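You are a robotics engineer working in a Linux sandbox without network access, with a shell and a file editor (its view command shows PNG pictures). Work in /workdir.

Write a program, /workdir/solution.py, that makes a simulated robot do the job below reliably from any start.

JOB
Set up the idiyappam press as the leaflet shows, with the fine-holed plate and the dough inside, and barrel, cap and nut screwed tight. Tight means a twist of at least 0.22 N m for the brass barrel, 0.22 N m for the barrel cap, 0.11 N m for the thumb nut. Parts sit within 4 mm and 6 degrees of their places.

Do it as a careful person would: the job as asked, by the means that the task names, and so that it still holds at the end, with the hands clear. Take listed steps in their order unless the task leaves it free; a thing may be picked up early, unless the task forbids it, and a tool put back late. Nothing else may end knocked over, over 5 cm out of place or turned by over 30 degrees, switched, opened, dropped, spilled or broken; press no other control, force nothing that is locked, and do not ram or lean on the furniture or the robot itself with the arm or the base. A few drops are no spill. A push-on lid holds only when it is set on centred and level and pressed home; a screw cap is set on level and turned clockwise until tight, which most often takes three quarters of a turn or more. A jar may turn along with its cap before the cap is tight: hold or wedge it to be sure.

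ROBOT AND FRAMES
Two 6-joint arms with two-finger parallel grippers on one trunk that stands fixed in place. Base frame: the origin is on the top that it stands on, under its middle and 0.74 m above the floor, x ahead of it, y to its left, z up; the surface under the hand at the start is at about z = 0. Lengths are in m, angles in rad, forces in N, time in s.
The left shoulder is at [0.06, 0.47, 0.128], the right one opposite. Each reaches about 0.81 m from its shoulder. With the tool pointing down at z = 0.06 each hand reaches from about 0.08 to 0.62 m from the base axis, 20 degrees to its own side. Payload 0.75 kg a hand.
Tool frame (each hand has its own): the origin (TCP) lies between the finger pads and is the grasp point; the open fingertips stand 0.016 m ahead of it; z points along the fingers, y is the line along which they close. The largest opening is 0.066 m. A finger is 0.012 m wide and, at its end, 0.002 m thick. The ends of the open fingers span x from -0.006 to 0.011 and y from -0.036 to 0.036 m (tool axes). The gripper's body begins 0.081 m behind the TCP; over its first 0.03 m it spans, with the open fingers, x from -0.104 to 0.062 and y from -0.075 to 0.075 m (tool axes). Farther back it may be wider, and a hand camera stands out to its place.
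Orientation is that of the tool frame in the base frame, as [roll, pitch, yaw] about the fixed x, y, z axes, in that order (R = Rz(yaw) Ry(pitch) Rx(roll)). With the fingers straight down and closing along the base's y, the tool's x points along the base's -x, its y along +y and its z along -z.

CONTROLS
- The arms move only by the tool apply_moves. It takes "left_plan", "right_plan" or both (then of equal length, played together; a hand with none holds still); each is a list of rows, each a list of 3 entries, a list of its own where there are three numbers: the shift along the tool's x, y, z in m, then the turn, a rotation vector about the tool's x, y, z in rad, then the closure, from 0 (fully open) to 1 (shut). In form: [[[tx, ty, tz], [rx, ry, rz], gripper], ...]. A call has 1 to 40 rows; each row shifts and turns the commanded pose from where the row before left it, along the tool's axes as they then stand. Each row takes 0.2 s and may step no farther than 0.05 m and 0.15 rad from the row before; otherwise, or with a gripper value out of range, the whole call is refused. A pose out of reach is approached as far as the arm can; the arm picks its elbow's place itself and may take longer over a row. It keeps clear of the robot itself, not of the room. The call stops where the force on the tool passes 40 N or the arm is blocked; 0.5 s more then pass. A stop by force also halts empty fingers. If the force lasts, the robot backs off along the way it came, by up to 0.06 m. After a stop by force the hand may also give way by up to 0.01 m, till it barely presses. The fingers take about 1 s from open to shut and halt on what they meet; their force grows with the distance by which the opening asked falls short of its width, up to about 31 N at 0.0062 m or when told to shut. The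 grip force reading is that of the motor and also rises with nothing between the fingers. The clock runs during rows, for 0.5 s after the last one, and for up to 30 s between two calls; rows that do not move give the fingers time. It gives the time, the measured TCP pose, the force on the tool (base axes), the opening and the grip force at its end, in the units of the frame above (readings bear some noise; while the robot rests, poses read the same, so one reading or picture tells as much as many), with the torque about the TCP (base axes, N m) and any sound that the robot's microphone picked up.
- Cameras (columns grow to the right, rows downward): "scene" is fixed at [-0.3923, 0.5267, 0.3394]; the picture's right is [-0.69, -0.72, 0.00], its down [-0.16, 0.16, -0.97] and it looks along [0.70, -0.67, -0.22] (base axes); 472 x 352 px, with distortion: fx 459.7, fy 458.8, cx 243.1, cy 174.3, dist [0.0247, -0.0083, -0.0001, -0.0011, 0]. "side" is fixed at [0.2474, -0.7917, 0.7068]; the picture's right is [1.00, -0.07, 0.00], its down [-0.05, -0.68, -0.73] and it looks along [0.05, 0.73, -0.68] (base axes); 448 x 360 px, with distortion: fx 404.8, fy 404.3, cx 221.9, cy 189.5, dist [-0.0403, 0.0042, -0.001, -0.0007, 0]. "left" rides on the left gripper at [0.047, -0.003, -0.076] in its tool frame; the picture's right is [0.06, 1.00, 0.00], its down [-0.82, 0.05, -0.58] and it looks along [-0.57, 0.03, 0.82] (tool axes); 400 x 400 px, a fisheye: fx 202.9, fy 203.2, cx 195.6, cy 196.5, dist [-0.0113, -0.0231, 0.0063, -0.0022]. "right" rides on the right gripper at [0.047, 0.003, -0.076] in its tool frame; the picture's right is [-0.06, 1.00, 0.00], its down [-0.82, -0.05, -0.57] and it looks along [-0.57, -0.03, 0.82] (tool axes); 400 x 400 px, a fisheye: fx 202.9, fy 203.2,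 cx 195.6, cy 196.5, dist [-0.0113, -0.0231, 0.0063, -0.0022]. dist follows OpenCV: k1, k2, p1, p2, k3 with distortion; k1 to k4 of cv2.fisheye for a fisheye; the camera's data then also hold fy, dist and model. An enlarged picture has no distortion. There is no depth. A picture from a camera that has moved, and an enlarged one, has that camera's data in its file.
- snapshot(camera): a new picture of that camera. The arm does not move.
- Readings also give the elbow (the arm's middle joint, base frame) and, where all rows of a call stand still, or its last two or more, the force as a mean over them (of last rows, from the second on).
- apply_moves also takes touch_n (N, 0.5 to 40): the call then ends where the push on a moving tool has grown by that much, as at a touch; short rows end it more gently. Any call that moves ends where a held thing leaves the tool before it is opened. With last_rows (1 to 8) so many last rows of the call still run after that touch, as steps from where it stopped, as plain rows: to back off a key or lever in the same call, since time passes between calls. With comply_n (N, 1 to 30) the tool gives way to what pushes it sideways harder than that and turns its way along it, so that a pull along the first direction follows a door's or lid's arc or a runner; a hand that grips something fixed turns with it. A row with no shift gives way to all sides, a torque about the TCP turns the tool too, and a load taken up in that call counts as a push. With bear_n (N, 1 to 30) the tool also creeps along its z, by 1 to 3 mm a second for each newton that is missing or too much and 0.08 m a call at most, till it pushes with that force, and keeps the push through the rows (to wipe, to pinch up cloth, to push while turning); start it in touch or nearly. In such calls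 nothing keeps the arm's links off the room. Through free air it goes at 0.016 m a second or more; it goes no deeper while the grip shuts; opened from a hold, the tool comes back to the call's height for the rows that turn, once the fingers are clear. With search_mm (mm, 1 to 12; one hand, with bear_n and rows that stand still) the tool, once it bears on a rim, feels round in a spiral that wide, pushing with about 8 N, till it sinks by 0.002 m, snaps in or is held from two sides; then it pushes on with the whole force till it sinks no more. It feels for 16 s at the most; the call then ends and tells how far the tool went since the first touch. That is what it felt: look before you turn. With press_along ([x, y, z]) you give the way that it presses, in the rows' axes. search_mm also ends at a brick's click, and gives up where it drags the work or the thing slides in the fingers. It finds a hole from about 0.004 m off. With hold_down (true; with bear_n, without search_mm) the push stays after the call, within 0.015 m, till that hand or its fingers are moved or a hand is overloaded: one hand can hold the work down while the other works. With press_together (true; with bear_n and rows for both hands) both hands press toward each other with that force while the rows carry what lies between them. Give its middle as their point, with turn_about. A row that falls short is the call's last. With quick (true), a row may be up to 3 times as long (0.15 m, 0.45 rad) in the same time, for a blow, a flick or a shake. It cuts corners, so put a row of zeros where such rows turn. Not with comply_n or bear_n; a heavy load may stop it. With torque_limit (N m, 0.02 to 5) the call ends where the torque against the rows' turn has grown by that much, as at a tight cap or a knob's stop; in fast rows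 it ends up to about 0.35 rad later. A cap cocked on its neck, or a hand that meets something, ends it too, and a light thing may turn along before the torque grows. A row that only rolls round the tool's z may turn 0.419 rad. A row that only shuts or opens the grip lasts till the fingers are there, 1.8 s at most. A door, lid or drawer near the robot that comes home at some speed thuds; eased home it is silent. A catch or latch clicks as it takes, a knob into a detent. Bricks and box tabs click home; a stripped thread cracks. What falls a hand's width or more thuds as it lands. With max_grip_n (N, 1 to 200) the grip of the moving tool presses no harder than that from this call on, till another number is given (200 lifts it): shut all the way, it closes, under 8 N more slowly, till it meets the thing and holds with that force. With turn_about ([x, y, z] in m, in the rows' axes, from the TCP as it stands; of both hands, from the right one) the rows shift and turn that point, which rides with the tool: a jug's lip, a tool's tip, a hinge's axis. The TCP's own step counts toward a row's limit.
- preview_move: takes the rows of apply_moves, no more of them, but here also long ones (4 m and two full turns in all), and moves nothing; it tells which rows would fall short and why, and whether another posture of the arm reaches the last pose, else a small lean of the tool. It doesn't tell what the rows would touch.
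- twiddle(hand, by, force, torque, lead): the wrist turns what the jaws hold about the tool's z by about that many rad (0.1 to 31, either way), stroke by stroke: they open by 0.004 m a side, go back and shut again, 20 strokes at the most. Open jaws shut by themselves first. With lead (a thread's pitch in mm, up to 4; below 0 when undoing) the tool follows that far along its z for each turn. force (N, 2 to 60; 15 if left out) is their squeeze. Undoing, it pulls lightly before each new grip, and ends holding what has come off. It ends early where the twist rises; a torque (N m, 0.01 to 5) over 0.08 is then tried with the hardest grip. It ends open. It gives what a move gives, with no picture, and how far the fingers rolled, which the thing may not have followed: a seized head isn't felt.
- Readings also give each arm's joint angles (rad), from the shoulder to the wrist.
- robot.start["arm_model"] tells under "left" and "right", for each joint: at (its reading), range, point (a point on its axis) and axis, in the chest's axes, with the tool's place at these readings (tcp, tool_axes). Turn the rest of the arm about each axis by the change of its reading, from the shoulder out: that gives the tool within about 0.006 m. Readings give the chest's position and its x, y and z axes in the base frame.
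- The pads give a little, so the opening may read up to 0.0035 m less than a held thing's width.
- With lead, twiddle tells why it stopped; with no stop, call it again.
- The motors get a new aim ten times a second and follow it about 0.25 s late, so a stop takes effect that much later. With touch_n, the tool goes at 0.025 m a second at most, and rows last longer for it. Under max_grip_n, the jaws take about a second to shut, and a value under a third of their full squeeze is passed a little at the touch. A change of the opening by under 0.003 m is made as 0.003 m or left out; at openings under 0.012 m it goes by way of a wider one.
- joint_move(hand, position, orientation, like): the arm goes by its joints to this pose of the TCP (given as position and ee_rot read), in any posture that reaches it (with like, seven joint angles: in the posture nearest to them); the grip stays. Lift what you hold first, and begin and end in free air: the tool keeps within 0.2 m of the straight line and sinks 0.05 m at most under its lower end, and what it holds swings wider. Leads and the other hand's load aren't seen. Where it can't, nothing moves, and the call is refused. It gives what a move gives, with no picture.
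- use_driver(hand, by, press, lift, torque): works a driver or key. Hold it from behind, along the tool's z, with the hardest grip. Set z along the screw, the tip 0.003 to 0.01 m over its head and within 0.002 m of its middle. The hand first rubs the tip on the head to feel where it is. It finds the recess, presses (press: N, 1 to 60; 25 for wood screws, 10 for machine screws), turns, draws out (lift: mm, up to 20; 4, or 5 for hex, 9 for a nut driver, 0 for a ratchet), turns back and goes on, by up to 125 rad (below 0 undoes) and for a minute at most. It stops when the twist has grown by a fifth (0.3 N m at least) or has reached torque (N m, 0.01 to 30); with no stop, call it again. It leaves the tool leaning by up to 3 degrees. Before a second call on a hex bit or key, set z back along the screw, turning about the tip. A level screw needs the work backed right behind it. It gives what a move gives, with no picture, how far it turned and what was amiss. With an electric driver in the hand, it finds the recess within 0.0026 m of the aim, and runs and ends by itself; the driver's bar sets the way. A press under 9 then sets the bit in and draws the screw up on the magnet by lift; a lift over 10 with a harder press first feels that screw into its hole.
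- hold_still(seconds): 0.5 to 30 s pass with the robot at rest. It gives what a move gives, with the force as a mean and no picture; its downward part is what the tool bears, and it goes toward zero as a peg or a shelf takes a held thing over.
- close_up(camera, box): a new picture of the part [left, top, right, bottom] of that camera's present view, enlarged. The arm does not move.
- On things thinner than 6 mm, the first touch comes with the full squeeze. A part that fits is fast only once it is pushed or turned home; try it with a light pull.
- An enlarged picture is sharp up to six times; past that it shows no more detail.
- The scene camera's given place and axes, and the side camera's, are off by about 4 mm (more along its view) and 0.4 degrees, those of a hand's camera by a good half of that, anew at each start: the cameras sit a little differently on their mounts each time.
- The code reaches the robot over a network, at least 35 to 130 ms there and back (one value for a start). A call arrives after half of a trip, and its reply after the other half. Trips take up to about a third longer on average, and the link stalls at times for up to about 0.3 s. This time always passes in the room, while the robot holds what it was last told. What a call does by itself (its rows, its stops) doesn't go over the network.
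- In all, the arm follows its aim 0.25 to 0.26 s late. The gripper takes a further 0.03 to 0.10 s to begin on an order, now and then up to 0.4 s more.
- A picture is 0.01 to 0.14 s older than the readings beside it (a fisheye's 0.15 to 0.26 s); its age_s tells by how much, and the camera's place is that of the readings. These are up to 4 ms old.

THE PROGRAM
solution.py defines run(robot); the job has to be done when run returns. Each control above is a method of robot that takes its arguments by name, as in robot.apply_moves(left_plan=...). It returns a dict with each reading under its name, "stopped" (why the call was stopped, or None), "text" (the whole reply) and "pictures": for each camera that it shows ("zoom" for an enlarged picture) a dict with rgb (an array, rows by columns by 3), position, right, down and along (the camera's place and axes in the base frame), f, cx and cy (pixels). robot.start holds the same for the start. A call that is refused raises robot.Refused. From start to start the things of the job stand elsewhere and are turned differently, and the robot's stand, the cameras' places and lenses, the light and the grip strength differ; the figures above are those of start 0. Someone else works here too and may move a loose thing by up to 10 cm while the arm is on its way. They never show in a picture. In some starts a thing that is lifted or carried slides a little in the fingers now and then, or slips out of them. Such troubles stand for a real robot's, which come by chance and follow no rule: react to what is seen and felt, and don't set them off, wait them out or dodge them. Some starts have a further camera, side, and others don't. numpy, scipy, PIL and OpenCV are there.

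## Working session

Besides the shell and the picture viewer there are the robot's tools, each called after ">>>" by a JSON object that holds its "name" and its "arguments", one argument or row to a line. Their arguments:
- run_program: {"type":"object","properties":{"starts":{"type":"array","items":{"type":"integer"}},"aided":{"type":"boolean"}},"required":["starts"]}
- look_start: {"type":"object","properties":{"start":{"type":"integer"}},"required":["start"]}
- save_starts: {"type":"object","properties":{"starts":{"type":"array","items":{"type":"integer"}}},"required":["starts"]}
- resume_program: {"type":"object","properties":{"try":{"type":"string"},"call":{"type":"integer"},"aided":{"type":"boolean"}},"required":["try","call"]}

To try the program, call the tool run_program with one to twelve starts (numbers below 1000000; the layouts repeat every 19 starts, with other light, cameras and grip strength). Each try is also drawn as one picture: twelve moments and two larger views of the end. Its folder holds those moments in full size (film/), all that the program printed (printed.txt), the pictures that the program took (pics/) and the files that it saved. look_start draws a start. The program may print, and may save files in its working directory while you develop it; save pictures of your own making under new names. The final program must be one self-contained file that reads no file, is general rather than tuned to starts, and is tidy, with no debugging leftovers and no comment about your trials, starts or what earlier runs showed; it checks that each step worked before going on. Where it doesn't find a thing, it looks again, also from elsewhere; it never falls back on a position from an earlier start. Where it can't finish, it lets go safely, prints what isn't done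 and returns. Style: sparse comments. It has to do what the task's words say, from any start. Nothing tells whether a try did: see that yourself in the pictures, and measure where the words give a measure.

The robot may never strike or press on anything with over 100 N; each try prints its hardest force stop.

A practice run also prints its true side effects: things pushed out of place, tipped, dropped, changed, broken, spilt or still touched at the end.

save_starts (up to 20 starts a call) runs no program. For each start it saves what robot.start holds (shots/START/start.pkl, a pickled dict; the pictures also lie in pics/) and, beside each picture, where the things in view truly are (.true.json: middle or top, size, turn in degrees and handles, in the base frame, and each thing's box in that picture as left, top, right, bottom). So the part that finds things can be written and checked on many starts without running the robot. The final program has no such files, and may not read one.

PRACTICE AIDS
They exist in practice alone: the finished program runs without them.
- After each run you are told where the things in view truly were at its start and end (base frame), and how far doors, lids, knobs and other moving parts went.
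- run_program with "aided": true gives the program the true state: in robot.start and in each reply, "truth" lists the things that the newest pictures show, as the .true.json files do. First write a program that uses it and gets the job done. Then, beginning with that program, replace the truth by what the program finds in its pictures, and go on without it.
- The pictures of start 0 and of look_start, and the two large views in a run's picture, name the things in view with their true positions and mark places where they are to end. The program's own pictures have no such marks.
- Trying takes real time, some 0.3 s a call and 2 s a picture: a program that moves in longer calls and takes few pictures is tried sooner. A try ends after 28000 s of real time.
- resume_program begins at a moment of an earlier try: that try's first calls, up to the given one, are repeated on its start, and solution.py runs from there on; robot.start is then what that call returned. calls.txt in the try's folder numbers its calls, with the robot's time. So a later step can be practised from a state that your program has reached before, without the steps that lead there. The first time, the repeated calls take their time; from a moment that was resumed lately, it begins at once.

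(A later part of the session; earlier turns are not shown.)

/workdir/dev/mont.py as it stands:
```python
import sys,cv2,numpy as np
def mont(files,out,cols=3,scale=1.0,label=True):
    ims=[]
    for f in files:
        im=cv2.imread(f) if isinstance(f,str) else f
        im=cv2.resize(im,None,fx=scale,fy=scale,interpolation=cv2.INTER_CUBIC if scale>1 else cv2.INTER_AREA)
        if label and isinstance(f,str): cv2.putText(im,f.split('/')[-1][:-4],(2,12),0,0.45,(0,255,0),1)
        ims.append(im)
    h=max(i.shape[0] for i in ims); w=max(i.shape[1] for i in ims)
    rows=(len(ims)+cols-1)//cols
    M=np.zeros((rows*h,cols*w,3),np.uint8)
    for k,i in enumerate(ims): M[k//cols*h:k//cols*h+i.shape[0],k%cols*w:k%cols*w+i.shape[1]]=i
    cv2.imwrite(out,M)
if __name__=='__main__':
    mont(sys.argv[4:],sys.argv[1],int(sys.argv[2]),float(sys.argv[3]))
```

```bash
cd /workdir && cat dev/kin0.py && cat dev/vis0.py && cat dev/t7.py
```

```text
import numpy as np, pickle, os, time
from scipy.spatial.transform import Rotation as Rot
def rx(a): c,s=np.cos(a),np.sin(a); return np.array([[1,0,0],[0,c,-s],[0,s,c]])
def ry(a): c,s=np.cos(a),np.sin(a); return np.array([[c,0,s],[0,1,0],[-s,0,c]])
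def rz(a): c,s=np.cos(a),np.sin(a); return np.array([[c,-s,0],[s,c,0],[0,0,1]])
def pose(p=(0,0,0),R=None):
    T=np.eye(4); T[:3,3]=p
    if R is not None: T[:3,:3]=R
    return T
def inv(T):
    R=T[:3,:3].T; return pose(-R@T[:3,3],R)
def rv(R): return Rot.from_matrix(R).as_rotvec()
def ex(w): return Rot.from_rotvec(w).as_matrix()
L1,L2,L3,A1=0.3059,0.300,0.1997,0.196
SG={'left':-1,'right':1}
def shoulder(h): return np.array([0.06,-0.47*SG[h],0.128])
def fk(h,q):
    s=SG[h]; B=rz(s*q[0]); F=B@ry(q[1]+q[2])
    e=shoulder(h)+B@ry(q[1]+A1)[:,2]*L1; w=e+F[:,2]*L2
    R=F@rz(s*q[3])@ry(q[4])@rz(s*q[5])
    return pose(w+R[:,2]*L3,R)
def ik(h,T,flip=False):
    s=SG[h]; w=T[:3,3]-T[:3,2]*L3-shoulder(h); d=np.linalg.norm(w)
    c=(d*d-L1*L1-L2*L2)/(2*L1*L2)
    if abs(c)>1: return None
    b=np.arccos(c); a=np.arctan2(np.hypot(w[0],w[1]),w[2])-np.arctan2(L2*np.sin(b),L1+L2*c)
    ph=np.arctan2(w[1],w[0]); M=(rz(ph)@ry(a+b)).T@T[:3,:3]
    k=-1 if flip else 1
    q5=k*np.arccos(np.clip(M[2,2],-1,1)); q4=np.arctan2(k*M[1,2],k*M[0,2]); q6=np.arctan2(k*M[2,1],-k*M[2,0])
    return np.array([s*ph,a-A1,b+A1,s*q4,q5,s*q6])
def readT(r,h): return pose(r[h+'_position'],Rot.from_euler('xyz',r[h+'_ee_rot']).as_matrix())
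def readq(r,h): return np.array(r[h+'_joint angles'])[[0,1,3,4,5,6]]
class Log:
    def __init__(s,robot): s.r=robot; s.log=[]; s.start=robot.start; s.Refused=robot.Refused; s._add('start',{},robot.start)
    def _add(s,n,k,r):
        d={a:b for a,b in r.items() if a!='pictures'}; d['pictures']={}
        for c,p in r.get('pictures',{}).items():
            f=sorted((x for x in os.listdir('pics') if x.endswith('_'+c+'.png')),key=lambda x:int(x.split('_')[0]))
            d['pictures'][c]=dict({a:b for a,b in p.items() if a!='rgb'},file=f[-1] if f else None)
        s.log.append((n,k,d))
    def __getattr__(s,n):
        def f(**k):
            r=getattr(s.r,n)(**k); s._add(n,k,r); return r
        return f
    def save(s): pickle.dump(s.log,open('log.pkl','wb'))
class Arm0:
    def __init__(s,robot,h): s.robot=robot; s.h=h; s.cmd=readT(robot.start,h); s.r=robot.start; s.g=0.0
    def rows(s,Ts):
        out=[]
        for T in Ts:
            D=inv(s.cmd)@T; out.append([D[:3,3].tolist(),rv(D[:3,:3]).tolist(),s.g]); s.cmd=T
        return out
    def play(s,Ts,**k):
        rows=s.rows(Ts)
        for i in range(0,len(rows),40):
            s.r=s.robot.apply_moves(**{s.h+'_plan':rows[i:i+40]},**k)
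            if s.r['stopped']: print('STOP',s.r['stopped']); s.cmd=readT(s.r,s.h); break
            if 'out of reach' in s.r['text']: print(s.r['text'])
        return s.r
    def line(s,T,step=0.03,still=0,**k):
        w=rv(s.cmd[:3,:3].T@T[:3,:3]); d=T[:3,3]-s.cmd[:3,3]
        n=int(max(1,np.ceil(np.linalg.norm(d)/step),np.ceil(np.linalg.norm(w)/0.14)))
        return s.play([pose(s.cmd[:3,3]+d*t,s.cmd[:3,:3]@ex(w*t)) for t in np.arange(1,n+1)/n]+[T]*still,**k)
    def joint(s,T,still=0,flip=False):
        q0=readq(s.r,s.h); qa=min([q for q in (ik(s.h,s.cmd,f) for f in (0,1)) if q is not None] or [q0],key=lambda q:np.abs(q-q0).sum()); q1=ik(s.h,T,flip)
        n=1
        while True:
            Ts=[s.cmd]+[fk(s.h,qa+(q1-qa)*t) for t in np.arange(1,n+1)/n]
            if all(np.linalg.norm(a[:3,3]-b[:3,3])<0.04 and np.linalg.norm(rv(a[:3,:3].T@b[:3,:3]))<0.145 for a,b in zip(Ts,Ts[1:])): break
            n+=1
            if n>200: raise Exception('path')
        return s.play(Ts[1:]+[T]*still)
def camT(p): return pose(p['position'],Rot.from_matrix(np.array([p['right'],p['down'],p['along']]).T).as_matrix())
def fish(p,Pc):
    Pc=np.atleast_2d(Pc); r=np.hypot(Pc[:,0],Pc[:,1])+1e-12; th=np.arctan2(r,Pc[:,2]); k=p['dist']
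    d=th*(1+k[0]*th**2+k[1]*th**4+k[2]*th**6+k[3]*th**8)/r
    return np.c_[p['cx']+p['f']*d*Pc[:,0],p['cy']+p['fy']*d*Pc[:,1]]
import sys,json,pickle; sys.path.insert(0,'/workdir/dev')
exec(open('/workdir/src/a_math.py').read()); exec(open('/workdir/src/b_shapes.py').read())
np.set_printoptions(suppress=True,linewidth=200,precision=4)
class View:
    def __init__(s,p):
        s.p=p; s.rgb=p['rgb']; s.h,s.w=s.rgb.shape[:2]
        s.T=pose(p['position'],Rotation.from_matrix(np.array([p['right'],p['down'],p['along']]).T).as_matrix())
        s.f=np.array([p['f'],p.get('fy',p['f'])]); s.c=np.array([p['cx'],p['cy']]); s.model=p.get('model'); s.dist=p.get('dist')
        lab=cv2.cvtColor(s.rgb.astype(np.float32)/255,cv2.COLOR_RGB2Lab)
        lab=cv2.GaussianBlur(lab,(0,0),0.7)
        s.gx=cv2.Scharr(lab,-1,1,0)/32; s.gy=cv2.Scharr(lab,-1,0,1)/32
    def project(s,P):
        if s.model=='fisheye':
            r=np.hypot(P[:,0],P[:,1])+1e-12; th=np.arctan2(r,P[:,2]); k=s.dist; t2=th*th
            xy=P[:,:2]*(th*(1+t2*(k[0]+t2*(k[1]+t2*(k[2]+t2*k[3]))))/r)[:,None]
        else:
            xy=P[:,:2]/np.maximum(P[:,2:],1e-3)
        return xy*s.f+s.c
def load(f):
    p=json.load(open(f[:-4]+'.json')); p['rgb']=cv2.imread(f)[:,:,::-1].copy(); return View(p)
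def samples(v,shape,T,px=5.0,step=None):
    eye=inverse(T)[:3,3]; step=step or px*norm(apply(T,shape.middle))/v.f[0]
    X,Tn,N,W=shape.edges(eye,step); O=X+N*0.15*MM
    vis=shape.hit(O,eye-O)>1
    uv=v.project(apply(T,X)); vis&=(uv>3).all(1)&(uv<[v.w-4,v.h-4]).all(1)
    return X,Tn,W,vis,step
def cands(v,P,Tn,reach,K=4):
    uv=v.project(P); t=unit(v.project(P+Tn*1e-4)-uv); n=t[:,::-1]*[1,-1]
    d=np.arange(-reach,reach+0.1,0.5); gn=gt=0
    for o in(-1.2,0,1.2):
        M=(uv[:,None]+d[None,:,None]*n[:,None]+o*t[:,None]).astype(np.float32)
        gx=cv2.remap(v.gx,M,None,cv2.INTER_CUBIC); gy=cv2.remap(v.gy,M,None,cv2.INTER_CUBIC)
        gn=gn+(gx*n[:,0,None,None]+gy*n[:,1,None,None])/3; gt=gt+(gx*t[:,0,None,None]+gy*t[:,1,None,None])/3
    S=norm(gn,axis=2); G=norm(gt,axis=2)
    a,b,c=S[:,:-2],S[:,1:-1],S[:,2:]
    pk=np.where((b>a)&(b>=c)&(b>2*G[:,1:-1]),b,0); off=d[1:-1]+0.25*(a-c)/np.minimum(a-2*b+c,-1e-6)
    i=np.argsort(-pk,1)[:,:K]; pk=np.take_along_axis(pk,i,1); off=np.take_along_axis(off,i,1)
    return uv,n,off,pk**2/(pk**2+2.0**2)
def assign(d,off,st,sig,eps=0.15):
    r=off-d[:,None]; w=st*np.exp(-0.5*(r/sig)**2); s=w.sum(1)
    return (w*r).sum(1)/(s+1e-9), s/(s+eps)
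def jac(v,T,X,n):
    P=apply(T,X); u0=v.project(P)
    G=np.stack([((v.project(P+e*1e-5)-u0)*n).sum(1)/1e-5 for e in np.eye(3)],1)
    return np.c_[G,np.cross(P-T[:3,3],G)]
def fit(v,shape,T,sigs=(6,4,2.5,1.5,1,0.8),prior=(0.02,0.1)):
    T0=T; L=np.diag(np.repeat(1/np.array(prior)**2,3))
    for sig in sigs:
        X,Tn,W,vis,_=samples(v,shape,T); X,Tn,W=X[vis],Tn[vis],W[vis]
        if len(X)<10: return T,0,L
        uv,n,off,st=cands(v,apply(T,X),Tn@T[:3,:3].T,int(2.5*sig+2))
        for it in range(8):
            d=((v.project(apply(T,X))-uv)*n).sum(1); r,w=assign(d,off,st,sig); J=jac(v,T,X,n); w=w*W/sig**2
            H=J.T@(J*w[:,None]); T=nudge(T,np.linalg.solve(H+L,J.T@(w*r)+L@gap(T0,T)))
    return T,(w*sig**2).sum()/W.sum(),H
def draw(v,items,k=2):
    im=cv2.resize(v.rgb[:,:,::-1],None,fx=k,fy=k,interpolation=cv2.INTER_CUBIC)
    for shape,T in items:
        X,Tn,W,vis,_=samples(v,shape,T,4.0)
        for u in v.project(apply(T,X[vis])):
            u=np.round((u+0.5)*k-0.5).astype(int); im[u[1],u[0]]=(255,0,255); im[u[1],u[0]+1]=(255,255,0)
    return im
from mont import mont
def fit_dims(make,D,free,obs,sigs=(2,1.5,1,0.8,0.8,0.7),prior=2.0,occl=None):
    """obs: list of [view,T]; refines poses and dims"""
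    D=dict(D); D0=dict(D)
    for sig in sigs:
        S=make(D); Sd=[make(dict(D,**{k:D[k]+1e-3})) for k in free]; rec=[]
        for o in obs:
            v,T=o[:2]; X,Tn,W,vis,step=samples(v,S,T,4.0); eye=inverse(T)[:3,3]
            dX=[s.edges(eye,step)[0] for s in Sd]
            if any(len(x)!=len(X) for x in dX) or vis.sum()<10: continue
            dX=np.stack([(x-X)[vis]/1e-3 for x in dX],2); X,Tn,W=X[vis],Tn[vis],W[vis]
            rec.append((o,X,dX,W)+cands(v,apply(T,X),Tn@T[:3,:3].T,int(2.5*sig+2)))
        x=np.zeros(len(free))
        for it in range(6):
            A=np.eye(len(free))/prior**2; b=A@(np.array([D0[k]-D[k] for k in free])-x); back=[]
            for o,X,dX,W,uv,n,off,st in rec:
                v,T=o[:2]; Y=X+dX@x
                d=((v.project(apply(T,Y))-uv)*n).sum(1); r,w=assign(d,off,st,sig); J=jac(v,T,Y,n); w=w*W/sig**2
                K=np.einsum('ni,nik->nk',J[:,:3]@T[:3,:3],dX)
                Hi=np.linalg.inv(J.T@(J*w[:,None])+np.diag([1e4]*3+[1e2]*3)); B=J.T@(K*w[:,None]); g=J.T@(w*r)
                A+=K.T@(K*w[:,None])-B.T@Hi@B; b+=K.T@(w*r)-B.T@Hi@g; back.append((Hi,B,g))
            dx=np.linalg.solve(A,b); x+=dx
            for (o,*_),(Hi,B,g) in zip(rec,back): o[1]=nudge(o[1],Hi@(g-B@dx))
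        for k,e in zip(free,x): D[k]+=e
    sd=np.sqrt(np.diag(np.linalg.inv(A)))
    print(len(rec),'views',', '.join(f'{k}={D[k]:.2f}({s:.2f})' for k,s in zip(free,sd)))
    return D
exec(open('/workdir/dev/vis0.py').read())
import kin0
CAL={'left':([0.19,0.26,0.17,-0.67,-0.67,-1.72],[-2.6,1,3.4,-0.17,-0.03,0]),'right':([0.31,0.12,0.5,-0.58,-1.15,-2.67],[-0.1,0.5,2.8,0.18,0.03,-0.19])}
def views(run):
    L=pickle.load(open(f'/workdir/runs/{run}/log.pkl','rb')); V={}
    for n,k,r in L:
        if n=='apply_moves': last=r
        if 'name' in k:
            h=k['camera']; v=load(f'/workdir/runs/{run}/pics/'+r['pictures']['zoom']['file']); Tr=kin0.readT(last,h); q=kin0.readq(last,h)
            c=CAL[h]; M=nudge(inverse(Tr)@v.T,np.r_[np.array(c[1][:3])*1e-3,np.radians(c[1][3:])])
            v.T=kin0.fk(h,q+np.radians(c[0]))@inverse(kin0.fk(h,q))@Tr@M
            V.setdefault(k['name'],[]).append(v)
    return V
def stand(d):
    legs=[]
    for k in range(3):
        R=rot_z(k*2*np.pi/3+np.pi/2)
        legs+=[rod(R@[37,0,d['l1z']],R@[61,0,d['l2z']],d['lr']),rod(R@[d['l3r'],0,31],R@[d['l4r'],0,11],d['lr'])]
    return Shape(Lathe([(d['ri'],0),(80,0),(80,d['h1'],0.5),(d['r2'],d['h2'],0.5),(d['ri'],d['h2'])]),
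       Lathe([(d['hole'],d['f0']),(d['fr'],d['f0']),(d['fr'],d['f1']),(d['nr'],d['f1'],0.3),(d['nr'],d['n1'],0.3),(d['nr2'],d['top'],0.3),(d['rr'],d['top'],0.5),(d['rr'],d['rz'],0.5),(d['hole'],d['rz'])]),*legs)
def cap(d): return Shape(Lathe([(25,0,0),(d['R'],0),(d['R'],d['h1']),(d['r1'],d['h2']),(d['rb'],d['h2']),(d['rb'],d['h3']),(d['r3'],24),(d['rh'],24),(d['rh'],d['h4']),(25,d['h4'],0)]))
def plate(d): return Shape(Lathe([(0,0),(d['r0'],0),(23,d['h0']),(23,d['h1']),(d['r1'],8),(0,8)]))
def dough(d): return Shape(Lathe([(0,0),(d['r0'],0),(d['R'],d['h0']),(d['R'],d['h1']),(d['r1'],45),(0,45)]))
def barrel(d): return Shape(Lathe([(d['ci'],0),(d['c0'],0),(d['C'],d['z0']),(d['C'],d['z1']),(d['c1'],d['z2']),(d['R'],d['z2']),(d['R'],d['z3']),(d['r3'],80),(d['bore'],80),(d['bore'],d['zs']),(d['ci'],d['zs'])]))
def plunger(d): return Shape(Lathe([(0,0),(d['R'],0),(d['R'],d['h1']),(d['r'],d['h2']),(d['r'],d['h3']),(0,d['h3'])]),Block([-d['s'],-d['s'],d['h3']],[d['s'],d['s'],d['h4']]),Lathe([(0,d['h4']),(d['rs'],d['h4']),(d['rs'],d['h5'],0.3),(d['rt'],105),(0,105)]))
def handle(d): return Shape(Block([-70,-d['w'],0],[70,d['w'],d['h']],d['hole']))
def nut(d): return Shape(Lathe([(0,0),(d['R'],0),(d['R'],d['h1']),(d['r1'],d['h2'],0.0),(0,19)]))
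P={'press stand':(stand,dict(l1z=52,l2z=41,l3r=68,l4r=71,lr=4.8,ri=62,h1=8,r2=78,h2=10,hole=19,f0=51,fr=36,f1=60,nr=27.5,n1=70.5,nr2=26,top=72,rr=24,rz=68),[0.288,-0.08,0],-119,[9,14]),
 'barrel cap':(cap,dict(R=28.2,h1=16,r1=26.7,h2=17.5,rb=11.5,h3=22.5,r3=10,rh=6.6,h4=14),[0.287,-0.397,0],0,[16]),
 'fine-holed plate':(plate,dict(r0=22,h0=1,h1=7,r1=22),[0.416,0.177,0.022],0,[12]),
 'dough roll':(dough,dict(r0=16.5,h0=3,R=19.5,h1=42,r1=16.5),[0.211,0.283,0.0045],0,[13]),
 'brass barrel':(barrel,dict(ci=28,c0=30,C=31.2,z0=1,z1=18.03,c1=29.5,z2=19.6,R=24.5,z3=79,r3=23.5,bore=21.5,zs=15.7),None,0,[10,19]),
 'brass plunger':(plunger,dict(R=20.5,h1=8,r=6,h2=12,h3=78,s=3.5,h4=91.3,rs=3,h5=103.5,rt=2),[0.253,-0.29,0],158,[11,15]),
 'cross handle':(handle,dict(w=12,h=16,hole=8),[0.437,-0.178,0],-89,[17]),
 'thumb nut':(nut,dict(R=14,h1=13,r1=9,h2=17),[0.536,-0.312,0],0,[9,18])}
if __name__=='__main__':
  V=views('007_start0')
  for name in sys.argv[1:]:
    name=[n for n in P if name in n][0]
    make,D,c,yaw,ext=P[name]; S=make(D); obs=[]
    W=pose(c,rot_z(np.radians(yaw))) if c else pose([0.24,0.124,0.029],rot_z(np.radians(37))@rot_y(np.radians(97)))@pose([0,0,-0.04])
    if name=='brass barrel':
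        best=max(((fit(V[name][0],S,inverse(V[name][0].T)@Wk,(16,10,6,3,1.5))[1],k,Wk) for k in range(4) for Wk in [pose([0.24,0.124,0.029],rot_z(np.radians(37+90*k))@rot_y(np.radians(97)))@pose([0,0,-0.04])]),key=lambda x:x[0]); print(best[:2]); W=best[2]
    for v in V.get(name,[])[:4 if name=='press stand' else 99]+[load(f'/workdir/runs/003_start0/pics/{i:03d}_zoom.png') for i in ext]:
        T0=inverse(v.T)@W; far=norm(T0[:3,3])>0.5
        T,q,H=max((fit(v,S,shifted(T0,np.r_[d,0]*0.003*far),(10,6,4,2.5,1.5,1) if far else (4,2.5,1.5,1),(0.005,0.003 if far and name!='brass barrel' else 0.01)) for d in ([[i,j] for i in(-2,0,2) for j in(-2,0,2)] if far else [[0,0]])),key=lambda x:x[1]); obs.append([v,T]); print(round(q,2),end=' ')
    D=fit_dims(make,D,list(D),obs,sigs=(1.5,1.2,1,0.8,0.8,0.7),prior=0.3); S=make(D)
    sel=obs[-len(ext):]+obs[-len(ext)-1::-2]
    mont([draw(v,[(S,T)],2)[:800,:800] for v,T in sel[:4]],f'/tmp/f_{name.split()[-1]}.png',2,1)
```

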